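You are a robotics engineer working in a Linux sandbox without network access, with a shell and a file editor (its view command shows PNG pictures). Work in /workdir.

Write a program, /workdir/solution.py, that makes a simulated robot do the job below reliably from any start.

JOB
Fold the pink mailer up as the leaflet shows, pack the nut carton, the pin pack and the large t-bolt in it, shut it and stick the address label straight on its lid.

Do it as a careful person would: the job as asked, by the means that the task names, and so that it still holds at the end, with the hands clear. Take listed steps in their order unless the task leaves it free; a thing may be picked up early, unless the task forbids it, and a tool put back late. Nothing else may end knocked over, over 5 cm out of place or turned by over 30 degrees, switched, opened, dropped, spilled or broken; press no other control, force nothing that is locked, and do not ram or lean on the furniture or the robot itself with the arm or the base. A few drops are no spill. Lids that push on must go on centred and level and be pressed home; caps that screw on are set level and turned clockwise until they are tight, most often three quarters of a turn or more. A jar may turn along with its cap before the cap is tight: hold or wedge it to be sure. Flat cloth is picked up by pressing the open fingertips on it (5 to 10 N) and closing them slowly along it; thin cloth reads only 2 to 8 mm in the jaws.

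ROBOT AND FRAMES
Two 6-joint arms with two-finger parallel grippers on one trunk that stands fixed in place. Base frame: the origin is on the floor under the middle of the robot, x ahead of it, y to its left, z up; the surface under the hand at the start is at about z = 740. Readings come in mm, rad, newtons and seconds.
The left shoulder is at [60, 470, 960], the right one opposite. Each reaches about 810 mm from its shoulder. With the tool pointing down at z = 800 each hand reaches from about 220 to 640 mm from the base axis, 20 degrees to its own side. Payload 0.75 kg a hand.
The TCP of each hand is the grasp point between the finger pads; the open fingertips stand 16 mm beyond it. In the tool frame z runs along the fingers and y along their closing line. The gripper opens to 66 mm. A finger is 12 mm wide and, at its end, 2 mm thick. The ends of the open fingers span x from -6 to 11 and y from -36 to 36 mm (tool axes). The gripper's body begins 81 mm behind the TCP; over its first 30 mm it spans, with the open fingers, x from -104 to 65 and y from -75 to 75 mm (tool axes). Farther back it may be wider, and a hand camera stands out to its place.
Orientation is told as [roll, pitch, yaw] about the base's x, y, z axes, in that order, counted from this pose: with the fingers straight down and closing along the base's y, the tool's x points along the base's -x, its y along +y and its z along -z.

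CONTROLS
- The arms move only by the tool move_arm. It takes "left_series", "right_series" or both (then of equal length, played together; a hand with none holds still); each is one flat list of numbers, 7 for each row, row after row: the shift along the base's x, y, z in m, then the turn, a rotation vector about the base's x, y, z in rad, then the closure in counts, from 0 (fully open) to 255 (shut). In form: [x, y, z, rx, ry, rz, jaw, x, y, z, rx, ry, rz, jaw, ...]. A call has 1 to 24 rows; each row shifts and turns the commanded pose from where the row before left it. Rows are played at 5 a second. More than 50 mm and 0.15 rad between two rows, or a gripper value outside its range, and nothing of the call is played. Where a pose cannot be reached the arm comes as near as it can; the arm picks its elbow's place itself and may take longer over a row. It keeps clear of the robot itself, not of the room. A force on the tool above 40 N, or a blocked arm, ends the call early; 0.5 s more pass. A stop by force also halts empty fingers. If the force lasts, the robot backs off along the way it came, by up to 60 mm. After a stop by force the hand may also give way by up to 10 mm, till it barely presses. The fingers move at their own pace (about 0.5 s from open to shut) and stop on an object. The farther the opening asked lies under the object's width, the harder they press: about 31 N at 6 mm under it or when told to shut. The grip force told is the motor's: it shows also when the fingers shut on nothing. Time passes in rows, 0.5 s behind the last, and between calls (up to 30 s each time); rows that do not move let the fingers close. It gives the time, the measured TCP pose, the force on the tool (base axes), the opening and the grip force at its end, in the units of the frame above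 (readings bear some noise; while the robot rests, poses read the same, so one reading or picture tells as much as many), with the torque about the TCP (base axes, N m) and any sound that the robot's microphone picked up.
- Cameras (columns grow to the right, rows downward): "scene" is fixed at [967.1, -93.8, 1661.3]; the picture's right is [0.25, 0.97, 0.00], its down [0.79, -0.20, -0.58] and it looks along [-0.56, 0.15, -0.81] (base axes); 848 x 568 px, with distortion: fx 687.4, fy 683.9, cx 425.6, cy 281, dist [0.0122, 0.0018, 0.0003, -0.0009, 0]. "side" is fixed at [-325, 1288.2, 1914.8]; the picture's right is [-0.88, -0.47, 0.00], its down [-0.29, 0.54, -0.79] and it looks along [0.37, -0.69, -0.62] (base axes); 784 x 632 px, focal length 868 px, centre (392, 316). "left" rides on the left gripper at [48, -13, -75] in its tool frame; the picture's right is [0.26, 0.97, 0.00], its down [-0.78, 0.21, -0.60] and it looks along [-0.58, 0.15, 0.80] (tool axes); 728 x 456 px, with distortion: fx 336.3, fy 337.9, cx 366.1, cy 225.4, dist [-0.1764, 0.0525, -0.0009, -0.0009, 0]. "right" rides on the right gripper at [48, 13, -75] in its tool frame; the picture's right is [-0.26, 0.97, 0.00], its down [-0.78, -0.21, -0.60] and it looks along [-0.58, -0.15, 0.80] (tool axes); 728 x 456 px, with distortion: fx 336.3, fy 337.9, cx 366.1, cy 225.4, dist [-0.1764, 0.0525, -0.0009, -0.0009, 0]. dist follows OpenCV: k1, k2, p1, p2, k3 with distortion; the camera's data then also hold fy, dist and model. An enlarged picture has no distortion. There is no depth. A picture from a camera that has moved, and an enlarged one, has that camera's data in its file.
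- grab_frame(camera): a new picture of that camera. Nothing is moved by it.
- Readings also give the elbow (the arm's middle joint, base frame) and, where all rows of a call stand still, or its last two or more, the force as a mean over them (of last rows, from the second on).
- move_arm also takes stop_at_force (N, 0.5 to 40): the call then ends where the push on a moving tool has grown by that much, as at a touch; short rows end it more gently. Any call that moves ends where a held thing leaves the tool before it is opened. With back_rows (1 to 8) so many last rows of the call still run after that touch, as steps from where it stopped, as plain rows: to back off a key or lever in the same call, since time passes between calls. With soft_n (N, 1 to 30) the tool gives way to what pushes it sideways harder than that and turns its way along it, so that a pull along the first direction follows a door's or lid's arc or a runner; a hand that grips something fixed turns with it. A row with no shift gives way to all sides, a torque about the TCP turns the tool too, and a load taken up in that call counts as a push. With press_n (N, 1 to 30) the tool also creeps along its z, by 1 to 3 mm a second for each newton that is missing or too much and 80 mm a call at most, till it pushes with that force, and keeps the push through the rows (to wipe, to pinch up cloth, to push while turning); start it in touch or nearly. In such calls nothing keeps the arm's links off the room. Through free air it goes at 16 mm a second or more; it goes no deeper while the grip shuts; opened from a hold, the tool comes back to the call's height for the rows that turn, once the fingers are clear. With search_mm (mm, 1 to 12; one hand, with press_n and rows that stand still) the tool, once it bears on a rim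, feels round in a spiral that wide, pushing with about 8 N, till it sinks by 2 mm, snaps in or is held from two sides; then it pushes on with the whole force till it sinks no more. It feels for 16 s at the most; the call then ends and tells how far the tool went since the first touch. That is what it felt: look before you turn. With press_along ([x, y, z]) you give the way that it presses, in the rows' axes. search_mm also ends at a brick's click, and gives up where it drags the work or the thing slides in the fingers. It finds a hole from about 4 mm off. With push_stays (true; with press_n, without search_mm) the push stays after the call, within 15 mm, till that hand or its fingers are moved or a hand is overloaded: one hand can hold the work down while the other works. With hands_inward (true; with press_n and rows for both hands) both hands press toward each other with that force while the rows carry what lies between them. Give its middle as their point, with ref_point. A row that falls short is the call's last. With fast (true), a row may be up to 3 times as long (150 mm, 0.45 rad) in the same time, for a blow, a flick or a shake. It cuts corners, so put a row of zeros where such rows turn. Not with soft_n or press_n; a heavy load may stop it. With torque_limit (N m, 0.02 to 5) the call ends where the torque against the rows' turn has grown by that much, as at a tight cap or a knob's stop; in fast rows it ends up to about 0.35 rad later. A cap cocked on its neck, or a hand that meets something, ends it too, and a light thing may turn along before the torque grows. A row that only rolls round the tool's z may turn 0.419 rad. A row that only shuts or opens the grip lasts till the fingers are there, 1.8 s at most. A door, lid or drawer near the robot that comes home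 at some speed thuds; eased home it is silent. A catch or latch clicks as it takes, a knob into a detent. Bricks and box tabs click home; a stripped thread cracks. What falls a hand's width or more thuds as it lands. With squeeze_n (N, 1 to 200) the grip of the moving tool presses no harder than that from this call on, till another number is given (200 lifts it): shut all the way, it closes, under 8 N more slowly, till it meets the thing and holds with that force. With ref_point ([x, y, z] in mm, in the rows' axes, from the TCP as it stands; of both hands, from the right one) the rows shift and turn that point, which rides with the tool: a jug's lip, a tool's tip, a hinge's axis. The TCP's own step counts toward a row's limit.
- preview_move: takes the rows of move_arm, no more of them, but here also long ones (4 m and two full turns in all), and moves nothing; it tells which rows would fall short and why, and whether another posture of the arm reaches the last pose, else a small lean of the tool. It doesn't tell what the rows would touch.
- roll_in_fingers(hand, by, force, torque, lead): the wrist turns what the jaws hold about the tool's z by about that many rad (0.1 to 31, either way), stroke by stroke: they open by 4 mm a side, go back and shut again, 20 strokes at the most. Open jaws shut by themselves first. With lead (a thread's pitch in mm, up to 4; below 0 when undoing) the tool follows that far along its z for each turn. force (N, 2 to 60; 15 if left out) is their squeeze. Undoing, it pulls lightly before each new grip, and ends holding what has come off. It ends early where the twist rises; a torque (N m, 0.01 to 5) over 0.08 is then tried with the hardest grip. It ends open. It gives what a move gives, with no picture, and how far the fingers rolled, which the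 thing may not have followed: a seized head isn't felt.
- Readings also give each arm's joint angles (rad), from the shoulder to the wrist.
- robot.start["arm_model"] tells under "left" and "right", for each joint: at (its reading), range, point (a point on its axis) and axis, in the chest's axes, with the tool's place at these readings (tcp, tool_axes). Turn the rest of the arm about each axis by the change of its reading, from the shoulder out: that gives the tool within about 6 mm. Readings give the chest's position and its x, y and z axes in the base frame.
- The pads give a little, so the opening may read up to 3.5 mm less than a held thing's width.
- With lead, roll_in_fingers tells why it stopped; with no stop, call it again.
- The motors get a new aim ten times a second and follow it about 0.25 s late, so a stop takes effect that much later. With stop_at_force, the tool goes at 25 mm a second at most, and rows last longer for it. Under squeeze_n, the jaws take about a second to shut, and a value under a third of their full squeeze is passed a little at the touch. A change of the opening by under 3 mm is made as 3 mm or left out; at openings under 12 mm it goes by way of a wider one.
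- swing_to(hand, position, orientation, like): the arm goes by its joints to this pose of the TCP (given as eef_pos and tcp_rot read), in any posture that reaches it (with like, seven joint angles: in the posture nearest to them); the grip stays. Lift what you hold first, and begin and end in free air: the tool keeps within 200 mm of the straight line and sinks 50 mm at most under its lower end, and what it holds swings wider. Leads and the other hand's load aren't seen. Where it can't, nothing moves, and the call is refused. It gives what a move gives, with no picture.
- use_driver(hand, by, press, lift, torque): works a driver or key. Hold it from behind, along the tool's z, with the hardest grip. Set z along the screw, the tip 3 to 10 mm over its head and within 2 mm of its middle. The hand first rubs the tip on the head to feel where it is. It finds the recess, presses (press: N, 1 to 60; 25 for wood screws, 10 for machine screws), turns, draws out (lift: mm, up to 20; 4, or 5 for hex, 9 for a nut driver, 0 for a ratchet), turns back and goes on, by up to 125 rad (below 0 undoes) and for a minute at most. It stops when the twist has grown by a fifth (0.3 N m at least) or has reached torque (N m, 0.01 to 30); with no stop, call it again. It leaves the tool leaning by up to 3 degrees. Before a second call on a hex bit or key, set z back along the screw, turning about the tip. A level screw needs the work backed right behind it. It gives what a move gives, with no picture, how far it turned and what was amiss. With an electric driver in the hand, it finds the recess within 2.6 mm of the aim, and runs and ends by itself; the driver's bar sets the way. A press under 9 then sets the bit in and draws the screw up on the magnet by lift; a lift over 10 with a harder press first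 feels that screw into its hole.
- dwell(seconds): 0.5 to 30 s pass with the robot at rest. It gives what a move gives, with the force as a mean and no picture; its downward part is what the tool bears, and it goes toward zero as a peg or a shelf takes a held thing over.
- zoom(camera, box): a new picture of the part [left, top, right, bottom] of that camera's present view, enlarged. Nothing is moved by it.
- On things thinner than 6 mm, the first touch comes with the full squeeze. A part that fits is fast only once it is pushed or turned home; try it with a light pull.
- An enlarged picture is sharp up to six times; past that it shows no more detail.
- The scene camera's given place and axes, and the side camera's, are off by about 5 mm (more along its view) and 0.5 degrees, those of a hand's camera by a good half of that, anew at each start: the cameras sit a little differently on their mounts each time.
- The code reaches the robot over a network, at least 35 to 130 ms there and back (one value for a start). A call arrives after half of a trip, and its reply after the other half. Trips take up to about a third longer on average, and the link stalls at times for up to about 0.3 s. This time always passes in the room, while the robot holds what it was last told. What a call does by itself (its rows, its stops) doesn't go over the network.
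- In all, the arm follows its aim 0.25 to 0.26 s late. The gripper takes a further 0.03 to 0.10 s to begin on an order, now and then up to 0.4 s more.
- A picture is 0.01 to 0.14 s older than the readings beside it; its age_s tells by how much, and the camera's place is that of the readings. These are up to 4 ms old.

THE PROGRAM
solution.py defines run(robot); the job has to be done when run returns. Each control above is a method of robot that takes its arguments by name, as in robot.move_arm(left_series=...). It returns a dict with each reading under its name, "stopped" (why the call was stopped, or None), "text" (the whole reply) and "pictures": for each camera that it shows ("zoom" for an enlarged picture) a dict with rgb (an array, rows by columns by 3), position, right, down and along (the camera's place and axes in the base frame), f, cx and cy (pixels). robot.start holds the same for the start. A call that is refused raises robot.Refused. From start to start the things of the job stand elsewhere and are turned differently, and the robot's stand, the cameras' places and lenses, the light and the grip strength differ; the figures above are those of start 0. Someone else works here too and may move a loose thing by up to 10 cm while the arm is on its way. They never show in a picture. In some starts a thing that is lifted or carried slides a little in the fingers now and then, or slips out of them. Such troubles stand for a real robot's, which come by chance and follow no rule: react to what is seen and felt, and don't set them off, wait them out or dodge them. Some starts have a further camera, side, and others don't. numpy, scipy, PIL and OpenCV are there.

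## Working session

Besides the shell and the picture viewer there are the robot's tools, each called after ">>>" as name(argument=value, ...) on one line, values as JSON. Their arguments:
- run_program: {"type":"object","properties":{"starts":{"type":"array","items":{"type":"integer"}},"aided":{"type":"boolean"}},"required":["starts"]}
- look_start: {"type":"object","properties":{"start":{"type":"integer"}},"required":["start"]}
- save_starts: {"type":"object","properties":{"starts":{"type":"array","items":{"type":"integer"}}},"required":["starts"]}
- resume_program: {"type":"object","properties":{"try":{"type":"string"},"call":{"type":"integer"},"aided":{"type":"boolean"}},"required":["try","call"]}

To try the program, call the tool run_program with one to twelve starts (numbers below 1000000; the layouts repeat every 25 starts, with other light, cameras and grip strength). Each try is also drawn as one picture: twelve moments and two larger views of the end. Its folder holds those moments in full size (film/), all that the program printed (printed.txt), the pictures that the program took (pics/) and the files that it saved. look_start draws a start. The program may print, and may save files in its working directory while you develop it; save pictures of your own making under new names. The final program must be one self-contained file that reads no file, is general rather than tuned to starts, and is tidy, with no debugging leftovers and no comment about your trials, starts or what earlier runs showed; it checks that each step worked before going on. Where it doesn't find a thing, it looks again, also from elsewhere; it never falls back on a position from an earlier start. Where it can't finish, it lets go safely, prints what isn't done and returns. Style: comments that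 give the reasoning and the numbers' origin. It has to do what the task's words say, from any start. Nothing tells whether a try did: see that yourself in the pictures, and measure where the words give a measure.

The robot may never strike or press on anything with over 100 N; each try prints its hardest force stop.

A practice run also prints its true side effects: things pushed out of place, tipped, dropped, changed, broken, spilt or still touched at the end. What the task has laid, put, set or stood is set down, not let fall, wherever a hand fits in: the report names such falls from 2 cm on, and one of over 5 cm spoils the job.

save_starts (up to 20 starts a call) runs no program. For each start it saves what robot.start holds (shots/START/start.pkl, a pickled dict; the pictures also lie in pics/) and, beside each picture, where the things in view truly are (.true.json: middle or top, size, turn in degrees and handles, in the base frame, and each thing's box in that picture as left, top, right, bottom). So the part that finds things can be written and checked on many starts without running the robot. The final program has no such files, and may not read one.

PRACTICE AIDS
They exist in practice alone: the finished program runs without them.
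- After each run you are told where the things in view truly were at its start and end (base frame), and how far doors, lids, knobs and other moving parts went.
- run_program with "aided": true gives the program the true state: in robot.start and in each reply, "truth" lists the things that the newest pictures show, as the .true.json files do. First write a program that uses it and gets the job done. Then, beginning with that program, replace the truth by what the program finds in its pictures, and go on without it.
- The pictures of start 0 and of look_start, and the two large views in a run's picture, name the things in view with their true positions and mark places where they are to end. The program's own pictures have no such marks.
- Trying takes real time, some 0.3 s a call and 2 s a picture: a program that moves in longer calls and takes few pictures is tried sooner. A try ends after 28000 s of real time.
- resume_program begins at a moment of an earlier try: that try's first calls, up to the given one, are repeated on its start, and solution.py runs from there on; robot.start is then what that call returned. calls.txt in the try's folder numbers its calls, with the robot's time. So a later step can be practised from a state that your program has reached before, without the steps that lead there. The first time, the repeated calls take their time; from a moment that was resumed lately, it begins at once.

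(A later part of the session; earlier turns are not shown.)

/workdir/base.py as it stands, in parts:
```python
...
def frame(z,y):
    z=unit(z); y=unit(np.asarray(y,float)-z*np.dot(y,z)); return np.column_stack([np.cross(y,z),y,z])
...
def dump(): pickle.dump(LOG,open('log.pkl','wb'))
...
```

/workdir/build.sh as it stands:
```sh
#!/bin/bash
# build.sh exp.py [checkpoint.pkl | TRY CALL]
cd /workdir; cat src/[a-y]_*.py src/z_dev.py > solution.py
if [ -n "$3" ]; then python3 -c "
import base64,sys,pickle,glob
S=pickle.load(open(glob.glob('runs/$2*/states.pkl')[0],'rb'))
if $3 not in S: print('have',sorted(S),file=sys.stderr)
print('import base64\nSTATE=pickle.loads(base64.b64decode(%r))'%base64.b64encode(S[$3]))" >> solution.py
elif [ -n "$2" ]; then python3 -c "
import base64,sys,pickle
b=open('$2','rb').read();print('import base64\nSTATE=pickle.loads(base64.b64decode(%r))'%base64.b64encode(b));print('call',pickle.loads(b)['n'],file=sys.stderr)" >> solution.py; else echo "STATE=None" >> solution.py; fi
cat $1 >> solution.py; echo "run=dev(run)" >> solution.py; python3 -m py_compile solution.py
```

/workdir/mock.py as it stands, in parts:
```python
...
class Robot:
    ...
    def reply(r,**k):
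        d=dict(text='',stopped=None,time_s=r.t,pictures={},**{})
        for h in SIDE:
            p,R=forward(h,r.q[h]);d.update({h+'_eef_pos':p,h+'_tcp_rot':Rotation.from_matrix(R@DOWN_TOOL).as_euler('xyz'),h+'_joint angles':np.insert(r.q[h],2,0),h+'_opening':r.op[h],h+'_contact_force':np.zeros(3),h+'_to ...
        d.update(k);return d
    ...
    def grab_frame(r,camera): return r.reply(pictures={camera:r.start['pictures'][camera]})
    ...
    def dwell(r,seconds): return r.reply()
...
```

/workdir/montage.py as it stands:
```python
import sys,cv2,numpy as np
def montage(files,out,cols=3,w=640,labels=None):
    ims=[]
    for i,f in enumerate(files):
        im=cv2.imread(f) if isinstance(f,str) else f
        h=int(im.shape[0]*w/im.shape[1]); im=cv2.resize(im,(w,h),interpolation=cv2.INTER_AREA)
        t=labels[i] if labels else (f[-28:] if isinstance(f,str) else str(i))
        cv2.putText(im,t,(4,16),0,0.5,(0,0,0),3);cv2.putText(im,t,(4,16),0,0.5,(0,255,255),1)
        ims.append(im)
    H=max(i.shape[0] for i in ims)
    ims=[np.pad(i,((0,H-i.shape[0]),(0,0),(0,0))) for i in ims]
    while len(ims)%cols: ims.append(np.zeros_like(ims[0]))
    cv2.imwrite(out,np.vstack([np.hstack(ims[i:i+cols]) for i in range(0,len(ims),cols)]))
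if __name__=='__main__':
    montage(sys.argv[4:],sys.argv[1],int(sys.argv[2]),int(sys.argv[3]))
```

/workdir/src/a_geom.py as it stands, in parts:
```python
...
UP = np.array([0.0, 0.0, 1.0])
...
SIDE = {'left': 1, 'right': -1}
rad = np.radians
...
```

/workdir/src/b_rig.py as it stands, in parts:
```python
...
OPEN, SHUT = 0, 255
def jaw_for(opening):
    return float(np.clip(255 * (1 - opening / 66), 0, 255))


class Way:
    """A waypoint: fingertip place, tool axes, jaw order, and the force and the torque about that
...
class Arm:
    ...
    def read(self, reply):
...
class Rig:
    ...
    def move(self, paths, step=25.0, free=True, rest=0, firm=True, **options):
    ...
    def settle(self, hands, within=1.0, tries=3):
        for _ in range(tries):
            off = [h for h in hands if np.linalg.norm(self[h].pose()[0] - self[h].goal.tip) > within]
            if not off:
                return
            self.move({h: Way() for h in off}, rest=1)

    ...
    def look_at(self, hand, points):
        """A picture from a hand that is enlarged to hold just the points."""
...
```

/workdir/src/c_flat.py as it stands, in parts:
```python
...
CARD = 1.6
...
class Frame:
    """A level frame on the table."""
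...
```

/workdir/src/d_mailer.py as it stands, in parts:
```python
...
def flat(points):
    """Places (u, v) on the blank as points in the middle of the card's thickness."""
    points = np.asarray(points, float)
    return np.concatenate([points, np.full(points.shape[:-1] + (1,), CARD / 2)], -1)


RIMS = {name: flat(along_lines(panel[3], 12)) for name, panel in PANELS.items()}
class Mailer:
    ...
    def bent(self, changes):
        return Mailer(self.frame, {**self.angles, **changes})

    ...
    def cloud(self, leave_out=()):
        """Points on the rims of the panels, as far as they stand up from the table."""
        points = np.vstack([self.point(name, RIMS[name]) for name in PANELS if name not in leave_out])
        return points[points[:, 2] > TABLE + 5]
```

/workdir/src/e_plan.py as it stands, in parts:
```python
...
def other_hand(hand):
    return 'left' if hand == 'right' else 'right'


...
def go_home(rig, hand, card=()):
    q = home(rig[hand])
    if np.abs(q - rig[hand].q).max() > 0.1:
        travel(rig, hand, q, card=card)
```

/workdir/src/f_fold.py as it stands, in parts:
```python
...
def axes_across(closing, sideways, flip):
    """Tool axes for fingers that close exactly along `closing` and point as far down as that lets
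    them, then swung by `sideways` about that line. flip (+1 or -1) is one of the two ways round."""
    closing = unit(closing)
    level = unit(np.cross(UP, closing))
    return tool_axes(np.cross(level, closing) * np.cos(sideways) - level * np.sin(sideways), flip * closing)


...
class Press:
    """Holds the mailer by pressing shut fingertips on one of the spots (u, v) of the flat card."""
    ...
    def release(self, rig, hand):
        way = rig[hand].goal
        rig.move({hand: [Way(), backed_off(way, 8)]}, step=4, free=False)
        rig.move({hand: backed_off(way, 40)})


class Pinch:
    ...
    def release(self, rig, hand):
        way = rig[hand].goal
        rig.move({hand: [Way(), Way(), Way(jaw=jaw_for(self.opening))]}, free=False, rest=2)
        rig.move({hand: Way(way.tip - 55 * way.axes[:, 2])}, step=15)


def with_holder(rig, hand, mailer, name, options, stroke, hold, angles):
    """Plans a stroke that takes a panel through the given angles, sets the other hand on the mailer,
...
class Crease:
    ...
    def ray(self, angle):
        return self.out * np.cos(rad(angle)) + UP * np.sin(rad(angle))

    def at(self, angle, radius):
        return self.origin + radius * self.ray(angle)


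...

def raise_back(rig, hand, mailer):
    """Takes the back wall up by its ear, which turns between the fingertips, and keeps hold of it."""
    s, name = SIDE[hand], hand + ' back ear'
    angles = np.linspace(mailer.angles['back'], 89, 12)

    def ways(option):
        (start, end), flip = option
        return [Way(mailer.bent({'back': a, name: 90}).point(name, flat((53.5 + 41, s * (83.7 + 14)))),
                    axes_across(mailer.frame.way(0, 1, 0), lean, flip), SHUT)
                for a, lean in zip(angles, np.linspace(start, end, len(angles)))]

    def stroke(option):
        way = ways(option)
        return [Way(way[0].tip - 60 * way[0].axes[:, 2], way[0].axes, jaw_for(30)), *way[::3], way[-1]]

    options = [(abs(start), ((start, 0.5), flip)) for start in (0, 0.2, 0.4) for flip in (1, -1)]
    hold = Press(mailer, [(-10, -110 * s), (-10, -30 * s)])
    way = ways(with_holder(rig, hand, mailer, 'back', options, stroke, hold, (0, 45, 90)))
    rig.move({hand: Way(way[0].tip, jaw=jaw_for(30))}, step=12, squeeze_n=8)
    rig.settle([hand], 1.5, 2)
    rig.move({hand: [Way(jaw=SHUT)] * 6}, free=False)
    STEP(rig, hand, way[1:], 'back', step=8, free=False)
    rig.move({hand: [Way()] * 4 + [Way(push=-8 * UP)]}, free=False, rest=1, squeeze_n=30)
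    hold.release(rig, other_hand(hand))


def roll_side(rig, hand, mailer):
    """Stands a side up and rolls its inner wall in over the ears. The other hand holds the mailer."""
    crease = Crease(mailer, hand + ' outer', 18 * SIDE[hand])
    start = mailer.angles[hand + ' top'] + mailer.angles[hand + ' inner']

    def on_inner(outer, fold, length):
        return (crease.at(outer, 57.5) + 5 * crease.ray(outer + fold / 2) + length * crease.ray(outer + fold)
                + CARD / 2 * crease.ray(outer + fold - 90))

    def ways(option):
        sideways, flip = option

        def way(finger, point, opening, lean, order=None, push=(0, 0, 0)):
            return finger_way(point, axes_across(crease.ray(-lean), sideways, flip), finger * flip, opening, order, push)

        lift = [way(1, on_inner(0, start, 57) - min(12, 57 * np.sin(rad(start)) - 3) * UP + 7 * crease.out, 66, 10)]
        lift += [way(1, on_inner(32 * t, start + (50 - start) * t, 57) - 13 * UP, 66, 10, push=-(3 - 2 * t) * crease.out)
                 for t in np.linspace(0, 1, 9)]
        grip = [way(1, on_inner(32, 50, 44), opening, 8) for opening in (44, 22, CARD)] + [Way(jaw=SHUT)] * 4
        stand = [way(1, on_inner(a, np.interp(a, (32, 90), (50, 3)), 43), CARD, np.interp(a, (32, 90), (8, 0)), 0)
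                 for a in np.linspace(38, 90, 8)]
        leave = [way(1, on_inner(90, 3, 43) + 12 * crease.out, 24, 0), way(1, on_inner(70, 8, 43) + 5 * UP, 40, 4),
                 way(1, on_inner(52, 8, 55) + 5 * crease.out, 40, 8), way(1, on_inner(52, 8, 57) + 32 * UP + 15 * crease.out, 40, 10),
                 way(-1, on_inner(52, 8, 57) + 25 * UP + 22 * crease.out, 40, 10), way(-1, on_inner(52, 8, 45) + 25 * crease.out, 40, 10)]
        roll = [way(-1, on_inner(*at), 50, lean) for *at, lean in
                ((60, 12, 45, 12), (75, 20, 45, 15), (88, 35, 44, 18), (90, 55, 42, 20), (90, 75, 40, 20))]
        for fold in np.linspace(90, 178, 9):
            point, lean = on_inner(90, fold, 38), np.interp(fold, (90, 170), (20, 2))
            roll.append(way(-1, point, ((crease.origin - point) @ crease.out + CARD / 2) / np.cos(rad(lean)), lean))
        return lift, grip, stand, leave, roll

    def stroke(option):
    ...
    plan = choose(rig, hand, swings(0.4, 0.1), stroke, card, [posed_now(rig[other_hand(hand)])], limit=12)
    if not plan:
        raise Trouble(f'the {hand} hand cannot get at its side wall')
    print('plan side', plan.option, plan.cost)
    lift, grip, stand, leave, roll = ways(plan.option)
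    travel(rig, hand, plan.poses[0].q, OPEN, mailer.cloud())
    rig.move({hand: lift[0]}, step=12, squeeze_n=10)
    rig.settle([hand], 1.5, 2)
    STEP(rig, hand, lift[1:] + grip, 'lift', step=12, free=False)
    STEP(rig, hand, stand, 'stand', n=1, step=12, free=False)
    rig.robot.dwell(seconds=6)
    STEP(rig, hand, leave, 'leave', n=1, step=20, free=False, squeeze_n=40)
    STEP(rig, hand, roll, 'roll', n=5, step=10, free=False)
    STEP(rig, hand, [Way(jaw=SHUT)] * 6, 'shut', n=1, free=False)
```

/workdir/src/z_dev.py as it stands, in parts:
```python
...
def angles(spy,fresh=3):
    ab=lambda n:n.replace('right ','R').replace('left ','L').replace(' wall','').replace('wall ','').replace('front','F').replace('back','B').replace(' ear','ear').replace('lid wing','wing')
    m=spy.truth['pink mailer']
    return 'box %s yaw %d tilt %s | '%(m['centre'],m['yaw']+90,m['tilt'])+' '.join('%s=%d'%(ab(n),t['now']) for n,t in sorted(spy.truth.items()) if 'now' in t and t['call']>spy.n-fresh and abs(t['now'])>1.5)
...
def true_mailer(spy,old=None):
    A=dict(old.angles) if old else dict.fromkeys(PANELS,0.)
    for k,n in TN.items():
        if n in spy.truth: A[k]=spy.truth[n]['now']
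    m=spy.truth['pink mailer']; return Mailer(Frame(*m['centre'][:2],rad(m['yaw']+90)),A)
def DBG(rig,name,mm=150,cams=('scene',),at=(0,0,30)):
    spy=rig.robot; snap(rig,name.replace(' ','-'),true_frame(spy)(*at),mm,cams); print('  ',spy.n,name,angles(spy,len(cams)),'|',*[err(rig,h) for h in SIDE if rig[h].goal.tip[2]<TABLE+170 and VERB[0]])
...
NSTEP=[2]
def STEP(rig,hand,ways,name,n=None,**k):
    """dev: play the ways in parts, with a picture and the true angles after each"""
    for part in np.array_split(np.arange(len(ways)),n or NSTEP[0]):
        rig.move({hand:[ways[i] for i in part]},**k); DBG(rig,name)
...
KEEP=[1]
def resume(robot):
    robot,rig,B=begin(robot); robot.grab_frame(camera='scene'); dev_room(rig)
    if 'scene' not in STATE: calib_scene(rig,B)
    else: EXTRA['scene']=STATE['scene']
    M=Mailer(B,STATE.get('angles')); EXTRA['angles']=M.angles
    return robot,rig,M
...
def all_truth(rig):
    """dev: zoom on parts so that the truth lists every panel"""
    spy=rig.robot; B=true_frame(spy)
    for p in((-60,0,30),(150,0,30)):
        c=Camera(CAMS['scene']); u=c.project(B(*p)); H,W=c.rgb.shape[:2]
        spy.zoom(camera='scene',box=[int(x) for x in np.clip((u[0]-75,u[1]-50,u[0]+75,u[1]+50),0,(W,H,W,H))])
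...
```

View /workdir/v/a.png

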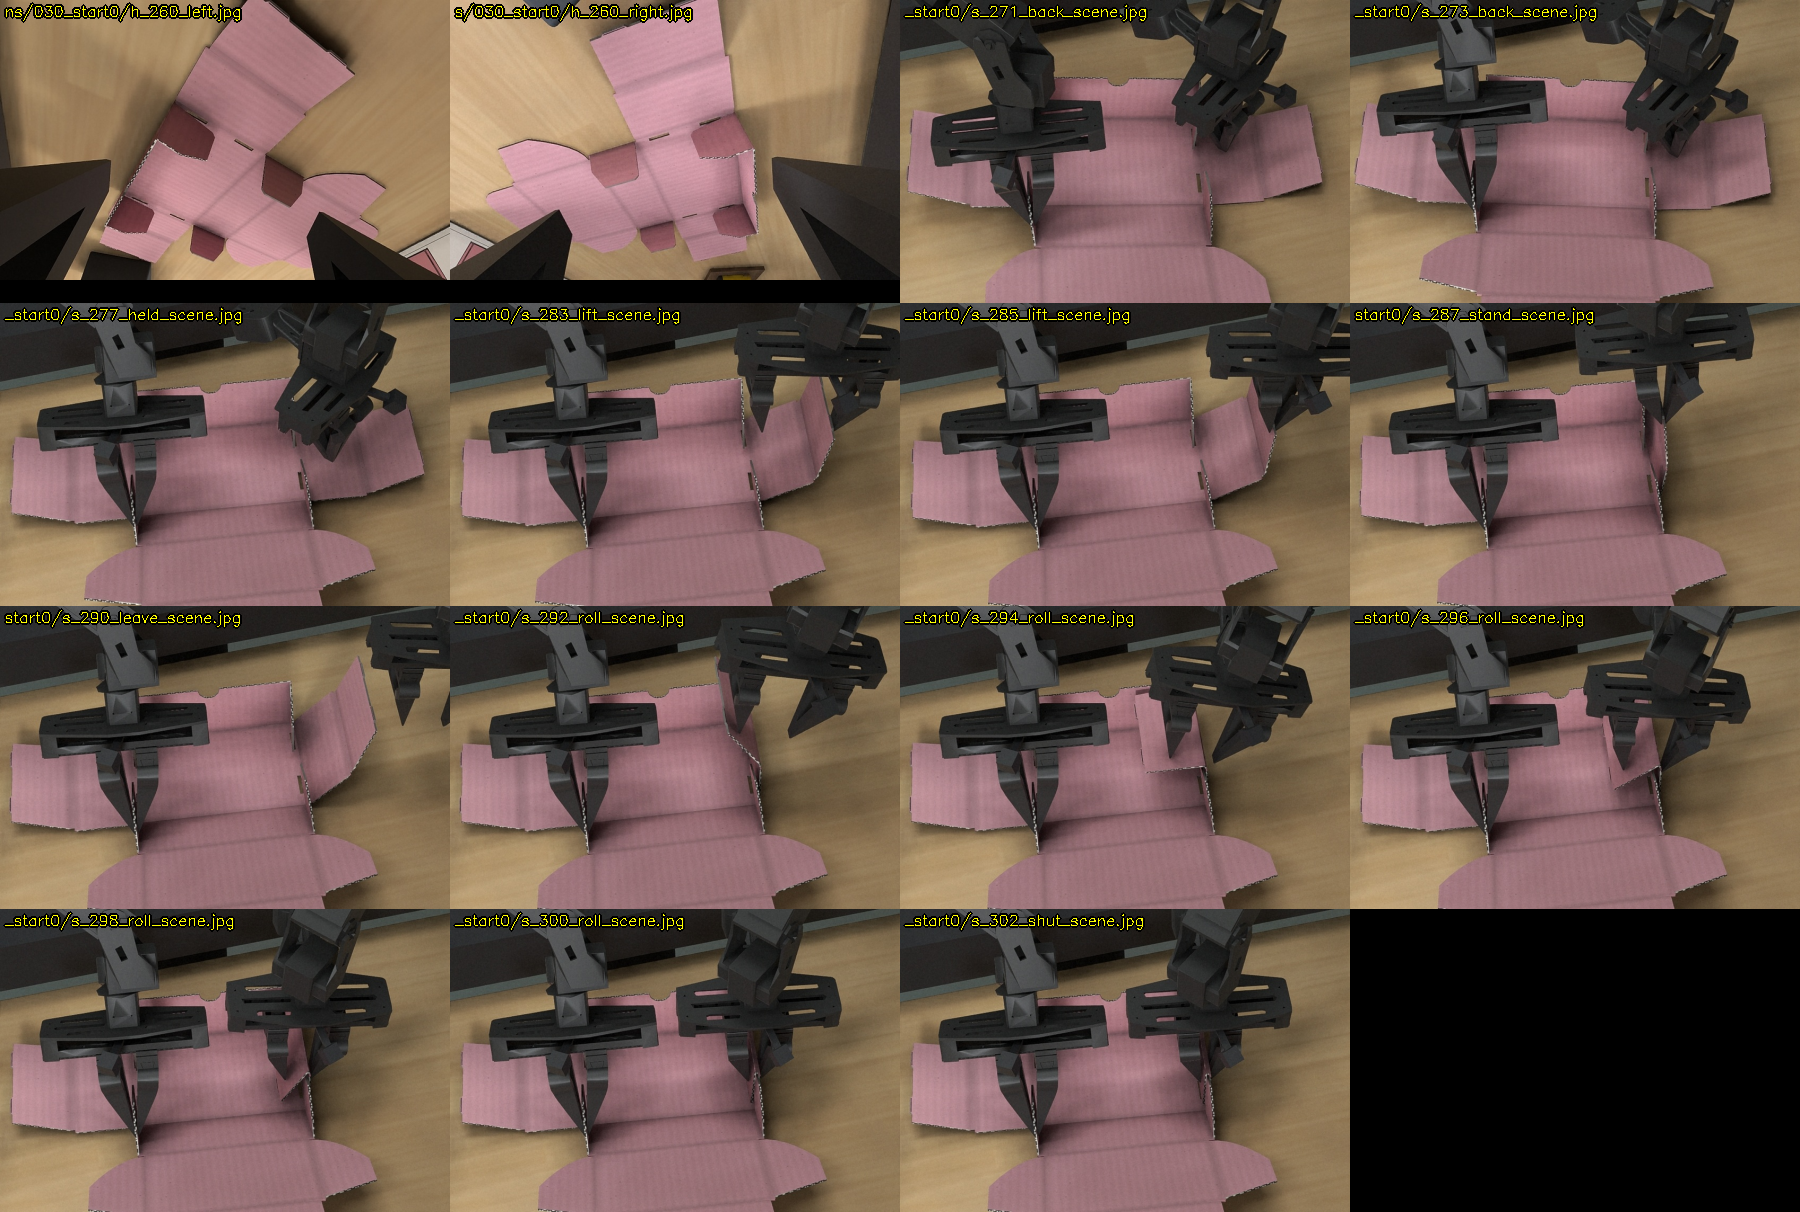

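```bash
cd /workdir
cat > e21.py <<'E'
def run(robot):
    robot,rig,M=resume(robot); h='left'
    for sq,F in((31,10),(31,20),(14,20),(10,25),(6,25)):
        rig.move({h:[Way(push=-F*UP)]*8},free=False,squeeze_n=sq,firm=False); DBG(rig,'s%d f%d'%(sq,F),60,at=(0,85,30)); print(rig.reply['left_gripper_force'])
    rig.move({h:[Way()]*3+[Way(jaw=jaw_for(40))]*5},free=False); DBG(rig,'open',60,at=(0,85,30))
E
./build.sh e21.py 030 302
```

```text
(no output)
```

>>> resume_program(try="030_start0", call=302, aided=true)

```text
start 0: the program ran to its end; ended at 483 s after 13 calls; force stops 0; side effects: parcel right back ear is still touched; parcel left inner is still touched; picture: runs/031_start0/film.png
truly, at the start (base frame, mm): pink mailer middle [361.0, 2.0, 741.0], turned -93.0 degrees; nut carton middle [427.0, 401.0, 760.0], turned 60.0 degrees; pink mailer inside top [365.0, 2.0, 742.0], turned -93.0 degrees; pin pack middle [395.0, 338.0, 761.0], turned 60.0 degrees; large t-bolt middle [462.0, 461.0, 760.0], turned 60.0 degrees; address label middle [299.0, -318.0, 815.0], turned -76.0 degrees; pink mailer front wall middle [279.0, 7.0, 741.0], turned to 0.0 degrees (shut 90.0, open 0.0); pink mailer right outer wall middle [355.0, -112.0, 741.0], turned to -0.0 degrees (shut 90.0, open 0.0); pink mailer back wall middle [444.0, -2.0, 741.0], turned to -0.0 degrees (shut 90.0, open 0.0); pink mailer right front ear middle [275.0, -100.0, 741.0], turned to -0.0 degrees (shut 90.0, open 0.0); pink mailer right wall top middle [353.0, -144.0, 741.0], turned to 0.0 degrees (shut 90.0, open 0.0); pink mailer right back ear middle [436.0, -108.0, 741.0], turned to 0.0 degrees (shut 90.0, open 0.0); pink mailer right inner wall middle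 [352.0, -174.0, 741.0], turned to 0.0 degrees (shut 90.0, open 0.0); pink mailer left outer wall middle [367.0, 117.0, 741.0], turned to -0.0 degrees (shut 90.0, open 0.0); pink mailer left front ear middle [286.0, 113.0, 741.0], turned to -0.0 degrees (shut 90.0, open 0.0); pink mailer left back ear middle [447.0, 105.0, 741.0], turned to 0.0 degrees (shut 90.0, open 0.0)
truly, at the end (base frame, mm): pink mailer middle [317.0, 12.0, 743.0], turned -98.0 degrees; nut carton middle [427.0, 401.0, 760.0], turned 60.0 degrees; pink mailer inside top [321.0, 12.0, 744.0], turned -98.0 degrees; pin pack middle [395.0, 338.0, 761.0], turned 60.0 degrees; large t-bolt middle [462.0, 461.0, 760.0], turned 60.0 degrees; address label middle [299.0, -318.0, 815.0], turned -76.0 degrees; pink mailer right back ear middle [373.0, -79.0, 778.0], turned to 90.2 degrees (shut 90.0, open 0.0); pink mailer left outer wall middle [328.0, 98.0, 772.0], turned to 89.1 degrees (shut 90.0, open 0.0); pink mailer left inner wall middle [326.0, 84.0, 778.0], turned to 113.1 degrees (shut 90.0, open 0.0); pink mailer left wall top middle [327.0, 97.0, 802.0], turned to 45.0 degrees (shut 90.0, open 0.0); pink mailer left back ear middle [395.0, 86.0, 778.0], turned to 89.9 degrees (shut 90.0, open 0.0); pink mailer left front ear middle [294.0, 100.0, 771.0], turned to 89.3 degrees (shut 90.0, open 0.0); pink mailer right lid wing middle [456.0, -106.0, 795.0], turned to 0.4 degrees (shut 90.0, open 0.0); pink mailer back wall middle [396.0, 2.0, 757.0], turned to 25.0 degrees (shut 90.0, open 0.0); pink mailer right outer wall middle [302.0, -102.0, 743.0], turned to 0.2 degrees (shut 90.0, open 0.0); pink mailer right wall top middle [298.0, -133.0, 743.0], turned to 0.7 degrees (shut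 90.0, open 0.0)
truly, parts that move: pink mailer front wall turns from 90 (shut) to 0 (open) degrees: 0 at the start, 0 to 83.3 on the way, 83.3 at the end; pink mailer right outer wall turns from 90 (shut) to 0 (open) degrees: -0 at the start, -0 to 0.8 on the way, 0.2 at the end; pink mailer back wall turns from 90 (shut) to 0 (open) degrees: -0 at the start, -0 to 29.4 on the way, 25 at the end; pink mailer right front ear turns from 90 (shut) to 0 (open) degrees: -0 at the start, -0 to 93.9 on the way, 93.7 at the end; pink mailer right wall top turns from 90 (shut) to 0 (open) degrees: 0 at the start, 0 to 0.9 on the way, 0.7 at the end; pink mailer right back ear turns from 90 (shut) to 0 (open) degrees: 0 at the start, 0 to 95.3 on the way, 90.2 at the end; pink mailer right inner wall turns from 90 (shut) to 0 (open) degrees: 0 at the start, 0 to 17.5 on the way, 17.4 at the end; pink mailer left outer wall turns from 90 (shut) to 0 (open) degrees: -0 at the start, -0 to 93.2 on the way, 89.1 at the end
   305 s31 f10 box [316.0, 12.0, 743.0] yaw -8 tilt 1 | B=27 LBear=89 LFear=89 Linner=126 Louter=90 Ltop=53 RBear=89 | l dP [-0.4 -0.9  0.3] dR 0.3 F [ 0.6 -2.  12.8] op 5.0 r dP [-5.4  0.7 -8.2] dR 1.0 F [-0.6 -0.1  1.2] op 0.9
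30.8
   307 s31 f20 box [316.0, 12.0, 743.0] yaw -8 tilt 1 | B=27 LBear=89 LFear=89 Linner=125 Louter=90 Ltop=53 RBear=89 | l dP [-0.8 -0.8 -0.2] dR 0.2 F [ 1.4 -3.5 19.6] op 5.1 r dP [-5.4  0.7 -8.2] dR 1.0 F [-0.4  0.2  1.3] op 0.9
31.0
   309 s14 f20 box [316.0, 12.0, 743.0] yaw -8 tilt 1 | B=27 LBear=89 LFear=89 Linner=124 Louter=90 Ltop=55 RBear=89 | l dP [-0.8 -0.8 -0.2] dR 0.2 F [-0.6 -1.  17.8] op 5.4 r dP [-5.4  0.7 -8.2] dR 1.0 F [-0.5  0.5  0.7] op 0.9
16.8
   311 s10 f25 box [316.0, 13.0, 743.0] yaw -8 tilt 1 | B=27 LBear=89 LFear=89 Linner=121 Louter=90 Ltop=57 RBear=88 | l dP [-3.1  0.8 -6.2] dR 0.3 F [ 1.5 -4.3 13.8] op 5.7 r dP [-5.9  0.9 -8.7] dR 1.1 F [-0.4  1.2  0.8] op 0.9
10.3
   313 s6 f25 box [315.0, 14.0, 743.0] yaw -8 tilt 1 | B=27 LBear=89 LFear=89 Linner=121 Louter=90 Ltop=58 RBear=88 | l dP [-3.4  1.1 -7.4] dR 0.9 F [-2.1  0.5  8.3] op 5.8 r dP [-5.9  1.3 -8.7] dR 1.1 F [-0.4  1.3  0.4] op 0.9
6.5
   315 open box [317.0, 12.0, 743.0] yaw -8 tilt 2 | B=25 LBear=89 LFear=89 Linner=113 Louter=89 Ltop=45 RBear=90 | l dP [ 1.3 -1.   0.5] dR 0.4 F [-0.7 -0.6 -3.8] op 40.0 r dP [-3.9 -0.7 -8.7] dR 0.9 F [0.1 0.4 0.8] op 0.9
last call 315
```

```bash
cd /workdir; d=runs/031_start0; python3 montage.py v/a.png 2 800 $(ls $d/s_*.jpg | sed -n '1p;5p;6p'); python3 - <<'E'
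import cv2
im=cv2.imread('/workdir/v/blank_rect.png');print(im.shape)
E
cat model.py | head -40
```

```text
(1350, 1260, 3)
TABLE=740.; CARD=1.6
HALF=[(-111.8,10.5),(-111.8,83.5),(-110,83.7),(-108.8,107),(-94.5,132.7),(-60,132.7),(-55.8,128),None,
      (-54.7,128),(-54.7,144),None,(-51.5,144.5),(-48.3,204.8),(-38,204.8),None,(-18,204.8),(18,204.8),None,(38,204.8),(48.3,204.8),(51.5,144.5),None,(54.7,144),(54.7,128),None,
      (55.8,128),(60,132.7),(94.5,132.7),(108.8,107),(110,83.7),None,(113.5,80),(116.5,92),(124,103.5),(134,113),(145,120.5),(157,127.3),(193.7,127.3),(211,79),None,
      (216.5,73.5),(246.5,73.5),(255,71.8),(262,67),(266.8,60),(268.5,51.5),(268.5,0)]
def outline(step=3.):
    P=[];N=[]
    for a,b in zip(HALF,HALF[1:]):
        if a is None or b is None: continue
        a=np.array(a);b=np.array(b);L=np.linalg.norm(b-a)
        if L<5: continue
        t=(b-a)/L
        for s in np.linspace(2,L-2,max(2,int(L/step))):
            p=a+t*s;n=np.array([-t[1],t[0]])
            P+=[p,p*[1,-1]];N+=[n,n*[1,-1]]
    return np.c_[P,np.zeros(len(P))],np.c_[N,np.zeros(len(P))]
OUT_P,OUT_N=outline()
def pinkness(rgb):
    f=cv2.GaussianBlur(rgb.astype('f4'),(0,0),.8)
    return (f[...,2]-f[...,1]+.25*(f[...,0]-f[...,1]))/(f.sum(2)+40)*3, f.mean(2)
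def sample(im,uv):
    return cv2.remap(im,uv[...,0].astype('f4'),uv[...,1].astype('f4'),cv2.INTER_LINEAR,borderMode=cv2.BORDER_CONSTANT,borderValue=float('nan'))
def moved(c,x,about):
    d=dict(c);R=rv(x[3:6]); d['position']=about+R@(np.array(c['position'])-about)+x[:3]
    for k in('right','down','along'): d[k]=R@np.array(c[k])
    return d
def fit_camera(c,M,verbose=False):
    """true camera from the flat blank with pose M=(R,t)"""
    from scipy.optimize import least_squares
    pk,lum=pinkness(c['rgb']); P=OUT_P@M[0].T+M[1]; N=OUT_N@M[0].T
    x=np.zeros(6); about=np.array(c['position'],float)
    for w in(36,24,12,6,4,3):
        d=moved(c,x,about); X=(P-d['position'])@cam_R(d).T
        ok=(X[:,2]>30)&(np.hypot(X[:,0],X[:,1])<1.7*X[:,2])
        uv=project(d,P[ok]); T=np.cross([0,0,1],N[ok]); t=project(d,P[ok]+T)-uv; n=np.c_[-t[:,1],t[:,0]]; n/=np.linalg.norm(n,axis=1)[:,None]
        n*=np.sign(((project(d,P[ok]+N[ok])-uv)*n).sum(1))[:,None]
        s=np.arange(-w-3,w+3.01,.5); pts=uv[:,None]+s[None,:,None]*n[:,None]
        a=sample(pk,pts); l=sample(lum,pts)
        g=a[:,4:-8]-a[:,8:-4]; dark=np.minimum(l[:,:-12],l[:,12:])<.45*np.maximum(l[:,:-12],l[:,12:])
        g=np.where(np.isnan(g)|dark|(a[:,:-12]<0.02)|(a[:,12:]>0.02),0,g)
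```

View /workdir/v/a.png

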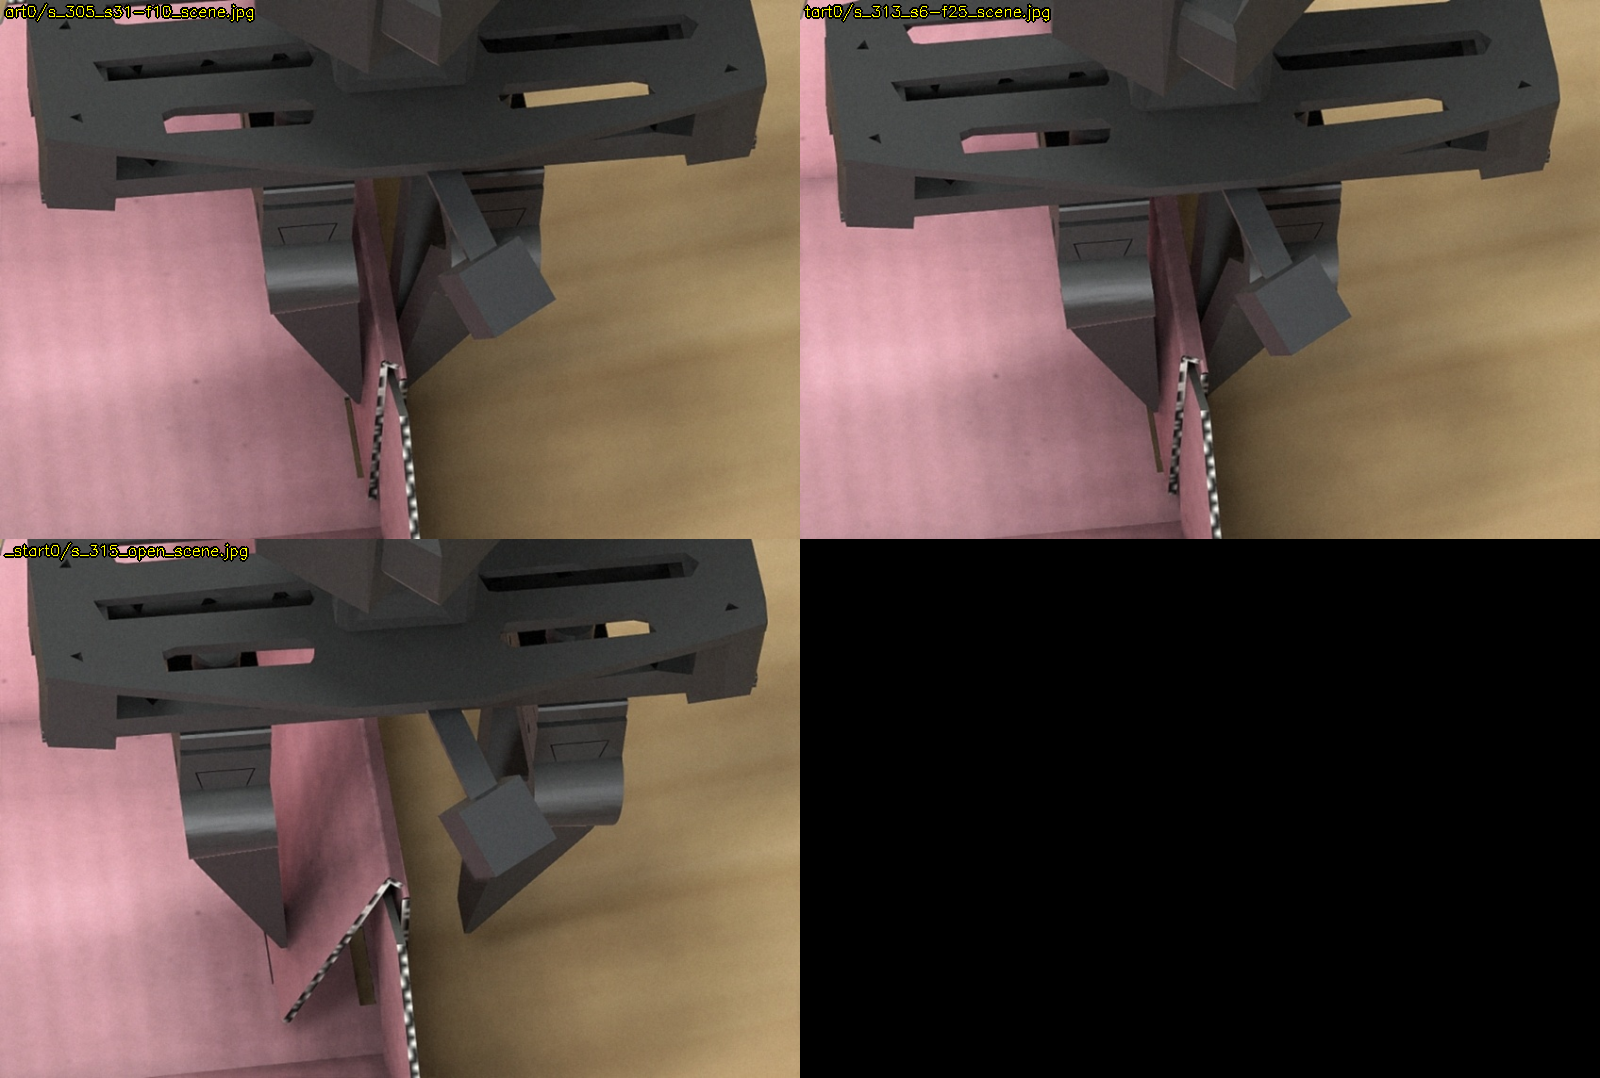

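```bash
cd /workdir
python3 - <<'E'
s=open('src/f_fold.py').read()
i=s.index("def raise_back("); j=s.index("def roll_side(")
s=s[:i]+'''def ear_way(mailer, hand, angle, lean, flip, jaw=SHUT):
    """The waypoint for a grip on a back ear with the back wall at an angle; lean is toward the front."""
    name = hand + ' back ear'
    point = mailer.bent({'back': angle}).point(name, flat((53.5 + 40, SIDE[hand] * (83.7 + 22))))
    return Way(point, axes_across(mailer.frame.way(0, 1, 0), rad(lean), flip), jaw)


def raise_back(rig, hand, mailer):
    """Takes the back wall up by its ear and keeps hold of it. The hand has to turn with the wall and
    cannot turn a whole right angle, so it takes the wall part of the way, lets it set and grips anew."""
    s = SIDE[hand]
    hold = Press(mailer, [(-10, -110 * s), (-10, -30 * s)])

    def ways(option):
        first, last, flip = option
        start = mailer.angles['back']
        return [ear_way(mailer, hand, start + by, first + by, flip) for by in np.linspace(0, min(last - first, 89 - start), 9)]

    def stroke(option):
        way = ways(option)
        return [Way(way[0].tip - 55 * way[0].axes[:, 2], way[0].axes, jaw_for(26)), *way[::2]]

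    options = [(0.03 * (60 - last + first), (first, last, flip)) for first in (-10, 0, 10) for last in (50, 40) for flip in (1, -1)]
    option = with_holder(rig, hand, mailer, 'back', options, stroke, hold, (0, 45, 90))
    for _ in range(5):
        first, last, flip = option
        rest = 89 - mailer.angles['back']
        way = ways((max(first, last - rest), last, flip))
        rig.move({hand: Way(way[0].tip, way[0].axes, jaw_for(26))}, step=14, squeeze_n=40)
        rig.settle([hand], 1.2, 2)
        rig.move({hand: [Way(jaw=SHUT)] * 5}, free=False)
        STEP(rig, hand, way[1:], 'back', n=1, step=14, free=False)
        if rest <= last - first:
            break
        rig.robot.dwell(seconds=5)
        rig.move({hand: Way(jaw=jaw_for(26))}, rest=4)
        mailer = survey(rig, mailer.bent({'back': 0.6 * (mailer.angles['back'] + last - first)}), [])
    bear(rig, hand, mailer.frame(45, 40 * s, 0), 10)
    hold.release(rig, other_hand(hand))
    return mailer.bent({'back': 89})


def bear(rig, hand, point, force):
    """Makes a hand that grips the mailer press it on the table, with the load centred at the point."""
    push = -force * UP
    rig.move({hand: Way(push=push, twist=np.cross(point - rig[hand].goal.tip, push))}, free=False, rest=2)


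'''+s[j:]
s=s.replace('''        return (crease.at(outer, 57.5) + 5 * crease.ray(outer + fold / 2) + length * crease.ray(outer + fold)
''','''        return (crease.at(outer, 57.5) + 5 * crease.ray(outer + np.clip(fold - 30, 0, 90)) + length * crease.ray(outer + fold)
''')
i=s.index("                 way(-1, on_inner(52, 8, 57) + 25 * UP"); j=s.index("        return lift, grip, stand, leave, roll")
s=s[:i]+'''                 way(-1, on_inner(52, 8, 57) + 25 * UP + 22 * crease.out, 40, 10), way(-1, on_inner(52, 8, 45) + 25 * crease.out, 40, 10)]
        roll = [way(-1, on_inner(*at), 40, lean) for *at, lean in
                ((60, 15, 22, 12), (75, 20, 15, 15), (88, 28, 13, 18), (90, 40, 15, 20), (90, 55, 19, 20), (90, 70, 23, 20))]
        for fold in np.linspace(85, 178, 10):
            point, lean = on_inner(90, fold, np.interp(fold, (85, 125, 178), (27, 36, 42))), np.interp(fold, (110, 170), (20, 2))
            gap = CARD / 2 + np.interp(fold, (85, 110), (6, 0))
            roll.append(way(-1, point, ((crease.origin - point) @ crease.out + gap) / np.cos(rad(lean)), lean))
'''+s[j:]
s=s.replace("STEP(rig, hand, roll, 'roll', n=5,","STEP(rig, hand, roll, 'roll', n=8,").replace("STEP(rig, hand, lift[1:] + grip, 'lift', step","STEP(rig, hand, lift[1:] + grip, 'lift', n=1, step")
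open('src/f_fold.py','w').write(s)
E
cat >> src/z_dev.py <<'E'
def survey(rig,M,hands=SIDE):
    for h in hands: go_home(rig,h,M.cloud())
    if rig.robot.start.get('mock'): return M
    rig.robot.grab_frame(camera='scene'); all_truth(rig); T=true_mailer(rig.robot,M); B=T.frame; B=Frame(B.origin[0]-2,B.origin[1],B.yaw)
    if np.linalg.norm(B.origin-M.frame.origin)<1.6 and abs(B.yaw-M.frame.yaw)<.013: B=M.frame
    M=Mailer(B,T.angles); EXTRA['angles']=M.angles; EXTRA['B']=(*B.origin[:2],B.yaw); print('   seen',rig.robot.n,angles(rig.robot,3))
    if hands and KEEP[0]:
        pts=np.vstack([M.cloud(),M.point('base',RIMS['base'])]); cams=[rig.look_at(h,pts) for h in hands]
        for h,c in zip(hands,cams): cv2.imwrite('h_%03d_%s.jpg'%(rig.robot.n,h),c.rgb[...,::-1])
        pickle.dump(dict(cams=[(c.picture,c.place,c.axes) for c in cams],B=(*B.origin[:2],B.yaw),angles=M.angles),open('view_%03d.pkl'%rig.robot.n,'wb'))
    return M
E
cat > e20.py <<'E'
NSTEP[0]=2
def run(robot):
    robot,rig,M=resume(robot); mock=robot.start.get('mock')
    M=raise_back(rig,'right',M); M=survey(rig,M,['left']); DBG(rig,'held'); print('== call',robot.n)
    roll_side(rig,'left',M)
E
./build.sh e20.py 030 260; python3 mock.py 2>&1| cut -c1-150 | grep -v '^   '
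```

```text
plan back ([-10, 50, -1], 0.09) ([-10.0, 110.0, 0.15, 0.0, 3.14], 0.36)
== call 282
plan side (np.float64(-1.1102230246251565e-16), -1) 0.7627719013095742
last call 299
cpu 0.7
```

>>> resume_program(try="030_start0", call=260, aided=true)

```text
start 0: the program ran to its end; ended at 521 s after 81 calls; force stops 0; side effects: parcel right back ear is still touched; parcel left side is still touched; parcel left inner is still touched; picture: runs/032_start0/film.png
truly, at the start (base frame, mm): pink mailer middle [361.0, 2.0, 741.0], turned -93.0 degrees; nut carton middle [427.0, 401.0, 760.0], turned 60.0 degrees; pink mailer inside top [365.0, 2.0, 742.0], turned -93.0 degrees; pin pack middle [395.0, 338.0, 761.0], turned 60.0 degrees; large t-bolt middle [462.0, 461.0, 760.0], turned 60.0 degrees; address label middle [299.0, -318.0, 815.0], turned -76.0 degrees; pink mailer front wall middle [279.0, 7.0, 741.0], turned to 0.0 degrees (shut 90.0, open 0.0); pink mailer right outer wall middle [355.0, -112.0, 741.0], turned to -0.0 degrees (shut 90.0, open 0.0); pink mailer back wall middle [444.0, -2.0, 741.0], turned to -0.0 degrees (shut 90.0, open 0.0); pink mailer right front ear middle [275.0, -100.0, 741.0], turned to -0.0 degrees (shut 90.0, open 0.0); pink mailer right wall top middle [353.0, -144.0, 741.0], turned to 0.0 degrees (shut 90.0, open 0.0); pink mailer right back ear middle [436.0, -108.0, 741.0], turned to 0.0 degrees (shut 90.0, open 0.0); pink mailer right inner wall middle [352.0, -174.0, 741.0], turned to 0.0 degrees (shut 90.0, open 0.0); pink mailer left outer wall middle [367.0, 117.0, 741.0], turned to -0.0 degrees (shut 90.0, open 0.0); pink mailer left front ear middle [286.0, 113.0, 741.0], turned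 to -0.0 degrees (shut 90.0, open 0.0); pink mailer left back ear middle [447.0, 105.0, 741.0], turned to 0.0 degrees (shut 90.0, open 0.0)
truly, at the end (base frame, mm): pink mailer middle [361.0, 5.0, 741.0], turned -99.0 degrees; nut carton middle [427.0, 401.0, 760.0], turned 60.0 degrees; pink mailer inside top [365.0, 4.0, 742.0], turned -99.0 degrees; pin pack middle [395.0, 338.0, 761.0], turned 60.0 degrees; large t-bolt middle [462.0, 461.0, 760.0], turned 60.0 degrees; address label middle [299.0, -318.0, 815.0], turned -76.0 degrees; pink mailer left front ear middle [341.0, 92.0, 771.0], turned to 89.5 degrees (shut 90.0, open 0.0); pink mailer left inner wall middle [373.0, 85.0, 772.0], turned to 106.2 degrees (shut 90.0, open 0.0); pink mailer left outer wall middle [374.0, 90.0, 770.0], turned to 89.7 degrees (shut 90.0, open 0.0); pink mailer right back ear middle [379.0, -83.0, 769.0], turned to 89.2 degrees (shut 90.0, open 0.0); pink mailer left wall top middle [374.0, 88.0, 800.0], turned to 74.1 degrees (shut 90.0, open 0.0); pink mailer right front ear middle [316.0, -71.0, 771.0], turned to 93.8 degrees (shut 90.0, open 0.0); pink mailer left back ear middle [404.0, 83.0, 769.0], turned to 89.5 degrees (shut 90.0, open 0.0); pink mailer right outer wall middle [344.0, -109.0, 741.0], turned to 0.8 degrees (shut 90.0, open 0.0); pink mailer right lid wing middle [403.0, -102.0, 853.0], turned to 0.4 degrees (shut 90.0, open 0.0); pink mailer right wall top middle [339.0, -140.0, 742.0], turned to 0.8 degrees (shut 90.0, open 0.0)
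truly, parts that move: pink mailer front wall turns from 90 (shut) to 0 (open) degrees: 0 at the start, 0 to 83.3 on the way, 83.2 at the end; pink mailer right outer wall turns from 90 (shut) to 0 (open) degrees: -0 at the start, -0 to 0.8 on the way, 0.8 at the end; pink mailer back wall turns from 90 (shut) to 0 (open) degrees: -0 at the start, -0 to 90 on the way, 90 at the end; pink mailer right front ear turns from 90 (shut) to 0 (open) degrees: -0 at the start, -0 to 93.9 on the way, 93.8 at the end; pink mailer right wall top turns from 90 (shut) to 0 (open) degrees: 0 at the start, 0 to 0.9 on the way, 0.8 at the end; pink mailer right back ear turns from 90 (shut) to 0 (open) degrees: 0 at the start, 0 to 95.3 on the way, 89.2 at the end; pink mailer right inner wall turns from 90 (shut) to 0 (open) degrees: 0 at the start, 0 to 17.5 on the way, 17.5 at the end; pink mailer left outer wall turns from 90 (shut) to 0 (open) degrees: -0 at the start, -0 to 90.6 on the way, 89.7 at the end
op 0.9
   320 stand box [362.0, 6.0, 741.0] yaw -9 tilt 0 | B=89 LFear=94 Linner=31 Ltop=7 RBear=88 RFear=93 | l dP [ 3.3 -0.1 -0.2] dR 0.4 F [-5.5  7.7  2.6] op 4.6 r dP [-0.9  0.7 -0.5] dR 1.9 F [-1.5 -1.2  9. ] op 0.9
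   323 leave box [362.0, 6.0, 741.0] yaw -9 tilt 0 | B=90 F=83 Linner=21 RBear=88 RFear=93 Rinner=17 | l dP [-0.2 -1.6  0.2] dR 0.4 F [ 1.6 -1.   1.9] op 39.8 r dP [-0.9  0.7 -0.5] dR 1.9 F [-2.2 -0.9  9.2] op 0.9
   325 roll box [362.0, 6.0, 741.0] yaw -9 tilt 0 | LFear=94 Linner=30 Louter=73 Ltop=5 RBear=88 RFear=93 | l dP [ 4.3 -1.  -0.6] dR 0.4 F [-5.1  5.   1.8] op 39.7 r dP [-0.9  0.7 -0.5] dR 1.9 F [-1.7 -1.7  9. ] op 0.9
   327 roll box [362.0, 6.0, 741.0] yaw -9 tilt 0 | LBear=94 LFear=94 Linner=34 Louter=90 Ltop=10 RBear=88 RFear=93 | l dP [ 2.4  1.7 -3.2] dR 0.5 F [-3.5  5.2  2.3] op 39.4 r dP [-0.9  0.7 -0.5] dR 1.9 F [-1.5 -2.3  8.9] op 0.9
   329 roll box [362.0, 6.0, 741.0] yaw -9 tilt 0 | LBear=95 LFear=94 Linner=45 Louter=90 Ltop=27 RBear=88 RFear=93 | l dP [ 6.1  1.8 -1.4] dR 0.2 F [-4.6  7.1  2.7] op 39.5 r dP [-0.9  0.7 -0.5] dR 1.9 F [-1.5 -1.4  8.5] op 0.9
   331 roll box [362.0, 6.0, 741.0] yaw -9 tilt 0 | LBear=95 LFear=94 Linner=46 Louter=90 Ltop=52 RBear=88 RFear=93 | l dP [ 5.3 -1.3  0.5] dR 0.5 F [-3.5  6.   3.3] op 39.7 r dP [-0.9  0.7 -0.5] dR 1.9 F [-1.2 -0.6  9.1] op 0.9
   333 roll box [362.0, 6.0, 741.0] yaw -9 tilt 0 | LBear=94 LFear=94 Linner=46 Louter=90 Ltop=71 RBear=88 RFear=93 | l dP [ 1.3 -1.6 -0.6] dR 0.1 F [-4.2  5.6  1.4] op 39.8 r dP [-0.9  0.7 -0.5] dR 1.9 F [-0.9 -0.8  9.7] op 0.9
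   335 roll box [362.0, 5.0, 741.0] yaw -9 tilt 0 | LBear=94 LFear=93 Linner=51 Louter=90 Ltop=87 RBear=89 RFear=93 | l dP [ 2.3 -2.1  0.3] dR 0.5 F [-3.5  5.4  2.5] op 32.7 r dP [-1.1  0.3 -0.6] dR 1.8 F [-2.4 -1.1  9.5] op 0.9
   337 roll box [362.0, 4.0, 741.0] yaw -8 tilt 0 | LBear=89 LFear=89 Linner=68 Louter=89 Ltop=90 RBear=90 RFear=93 | l dP [ 1.3 -3.2  0.2] dR 0.6 F [-3.8  5.2  2.8] op 22.0 r dP [ 0.5 -1.  -0.6] dR 1.7 F [-1.3 -0.8 10.6] op 0.9
   339 roll box [362.0, 3.0, 741.0] yaw -8 tilt 0 | LBear=89 LFear=89 Linner=102 Louter=89 Ltop=74 RBear=90 RFear=93 | l dP [ 0.9 -4.7  3.3] dR 0.8 F [ 0.2 -1.   6.8] op 8.5 r dP [ 0.4 -1.1 -0.7] dR 1.7 F [-0.9 -1.4  9.3] op 0.9
   341 shut box [361.0, 5.0, 741.0] yaw -9 tilt 0 | LBear=89 LFear=89 Linner=106 Louter=89 Ltop=74 RBear=89 RFear=93 | l dP [ 0.3 -1.6  0.3] dR 0.3 F [-0.6 -1.1  5.6] op 5.4 r dP [ 0.7 -0.8 -0.4] dR 1.8 F [-0.8 -1.1  9.2] op 0.9
last call 341
```

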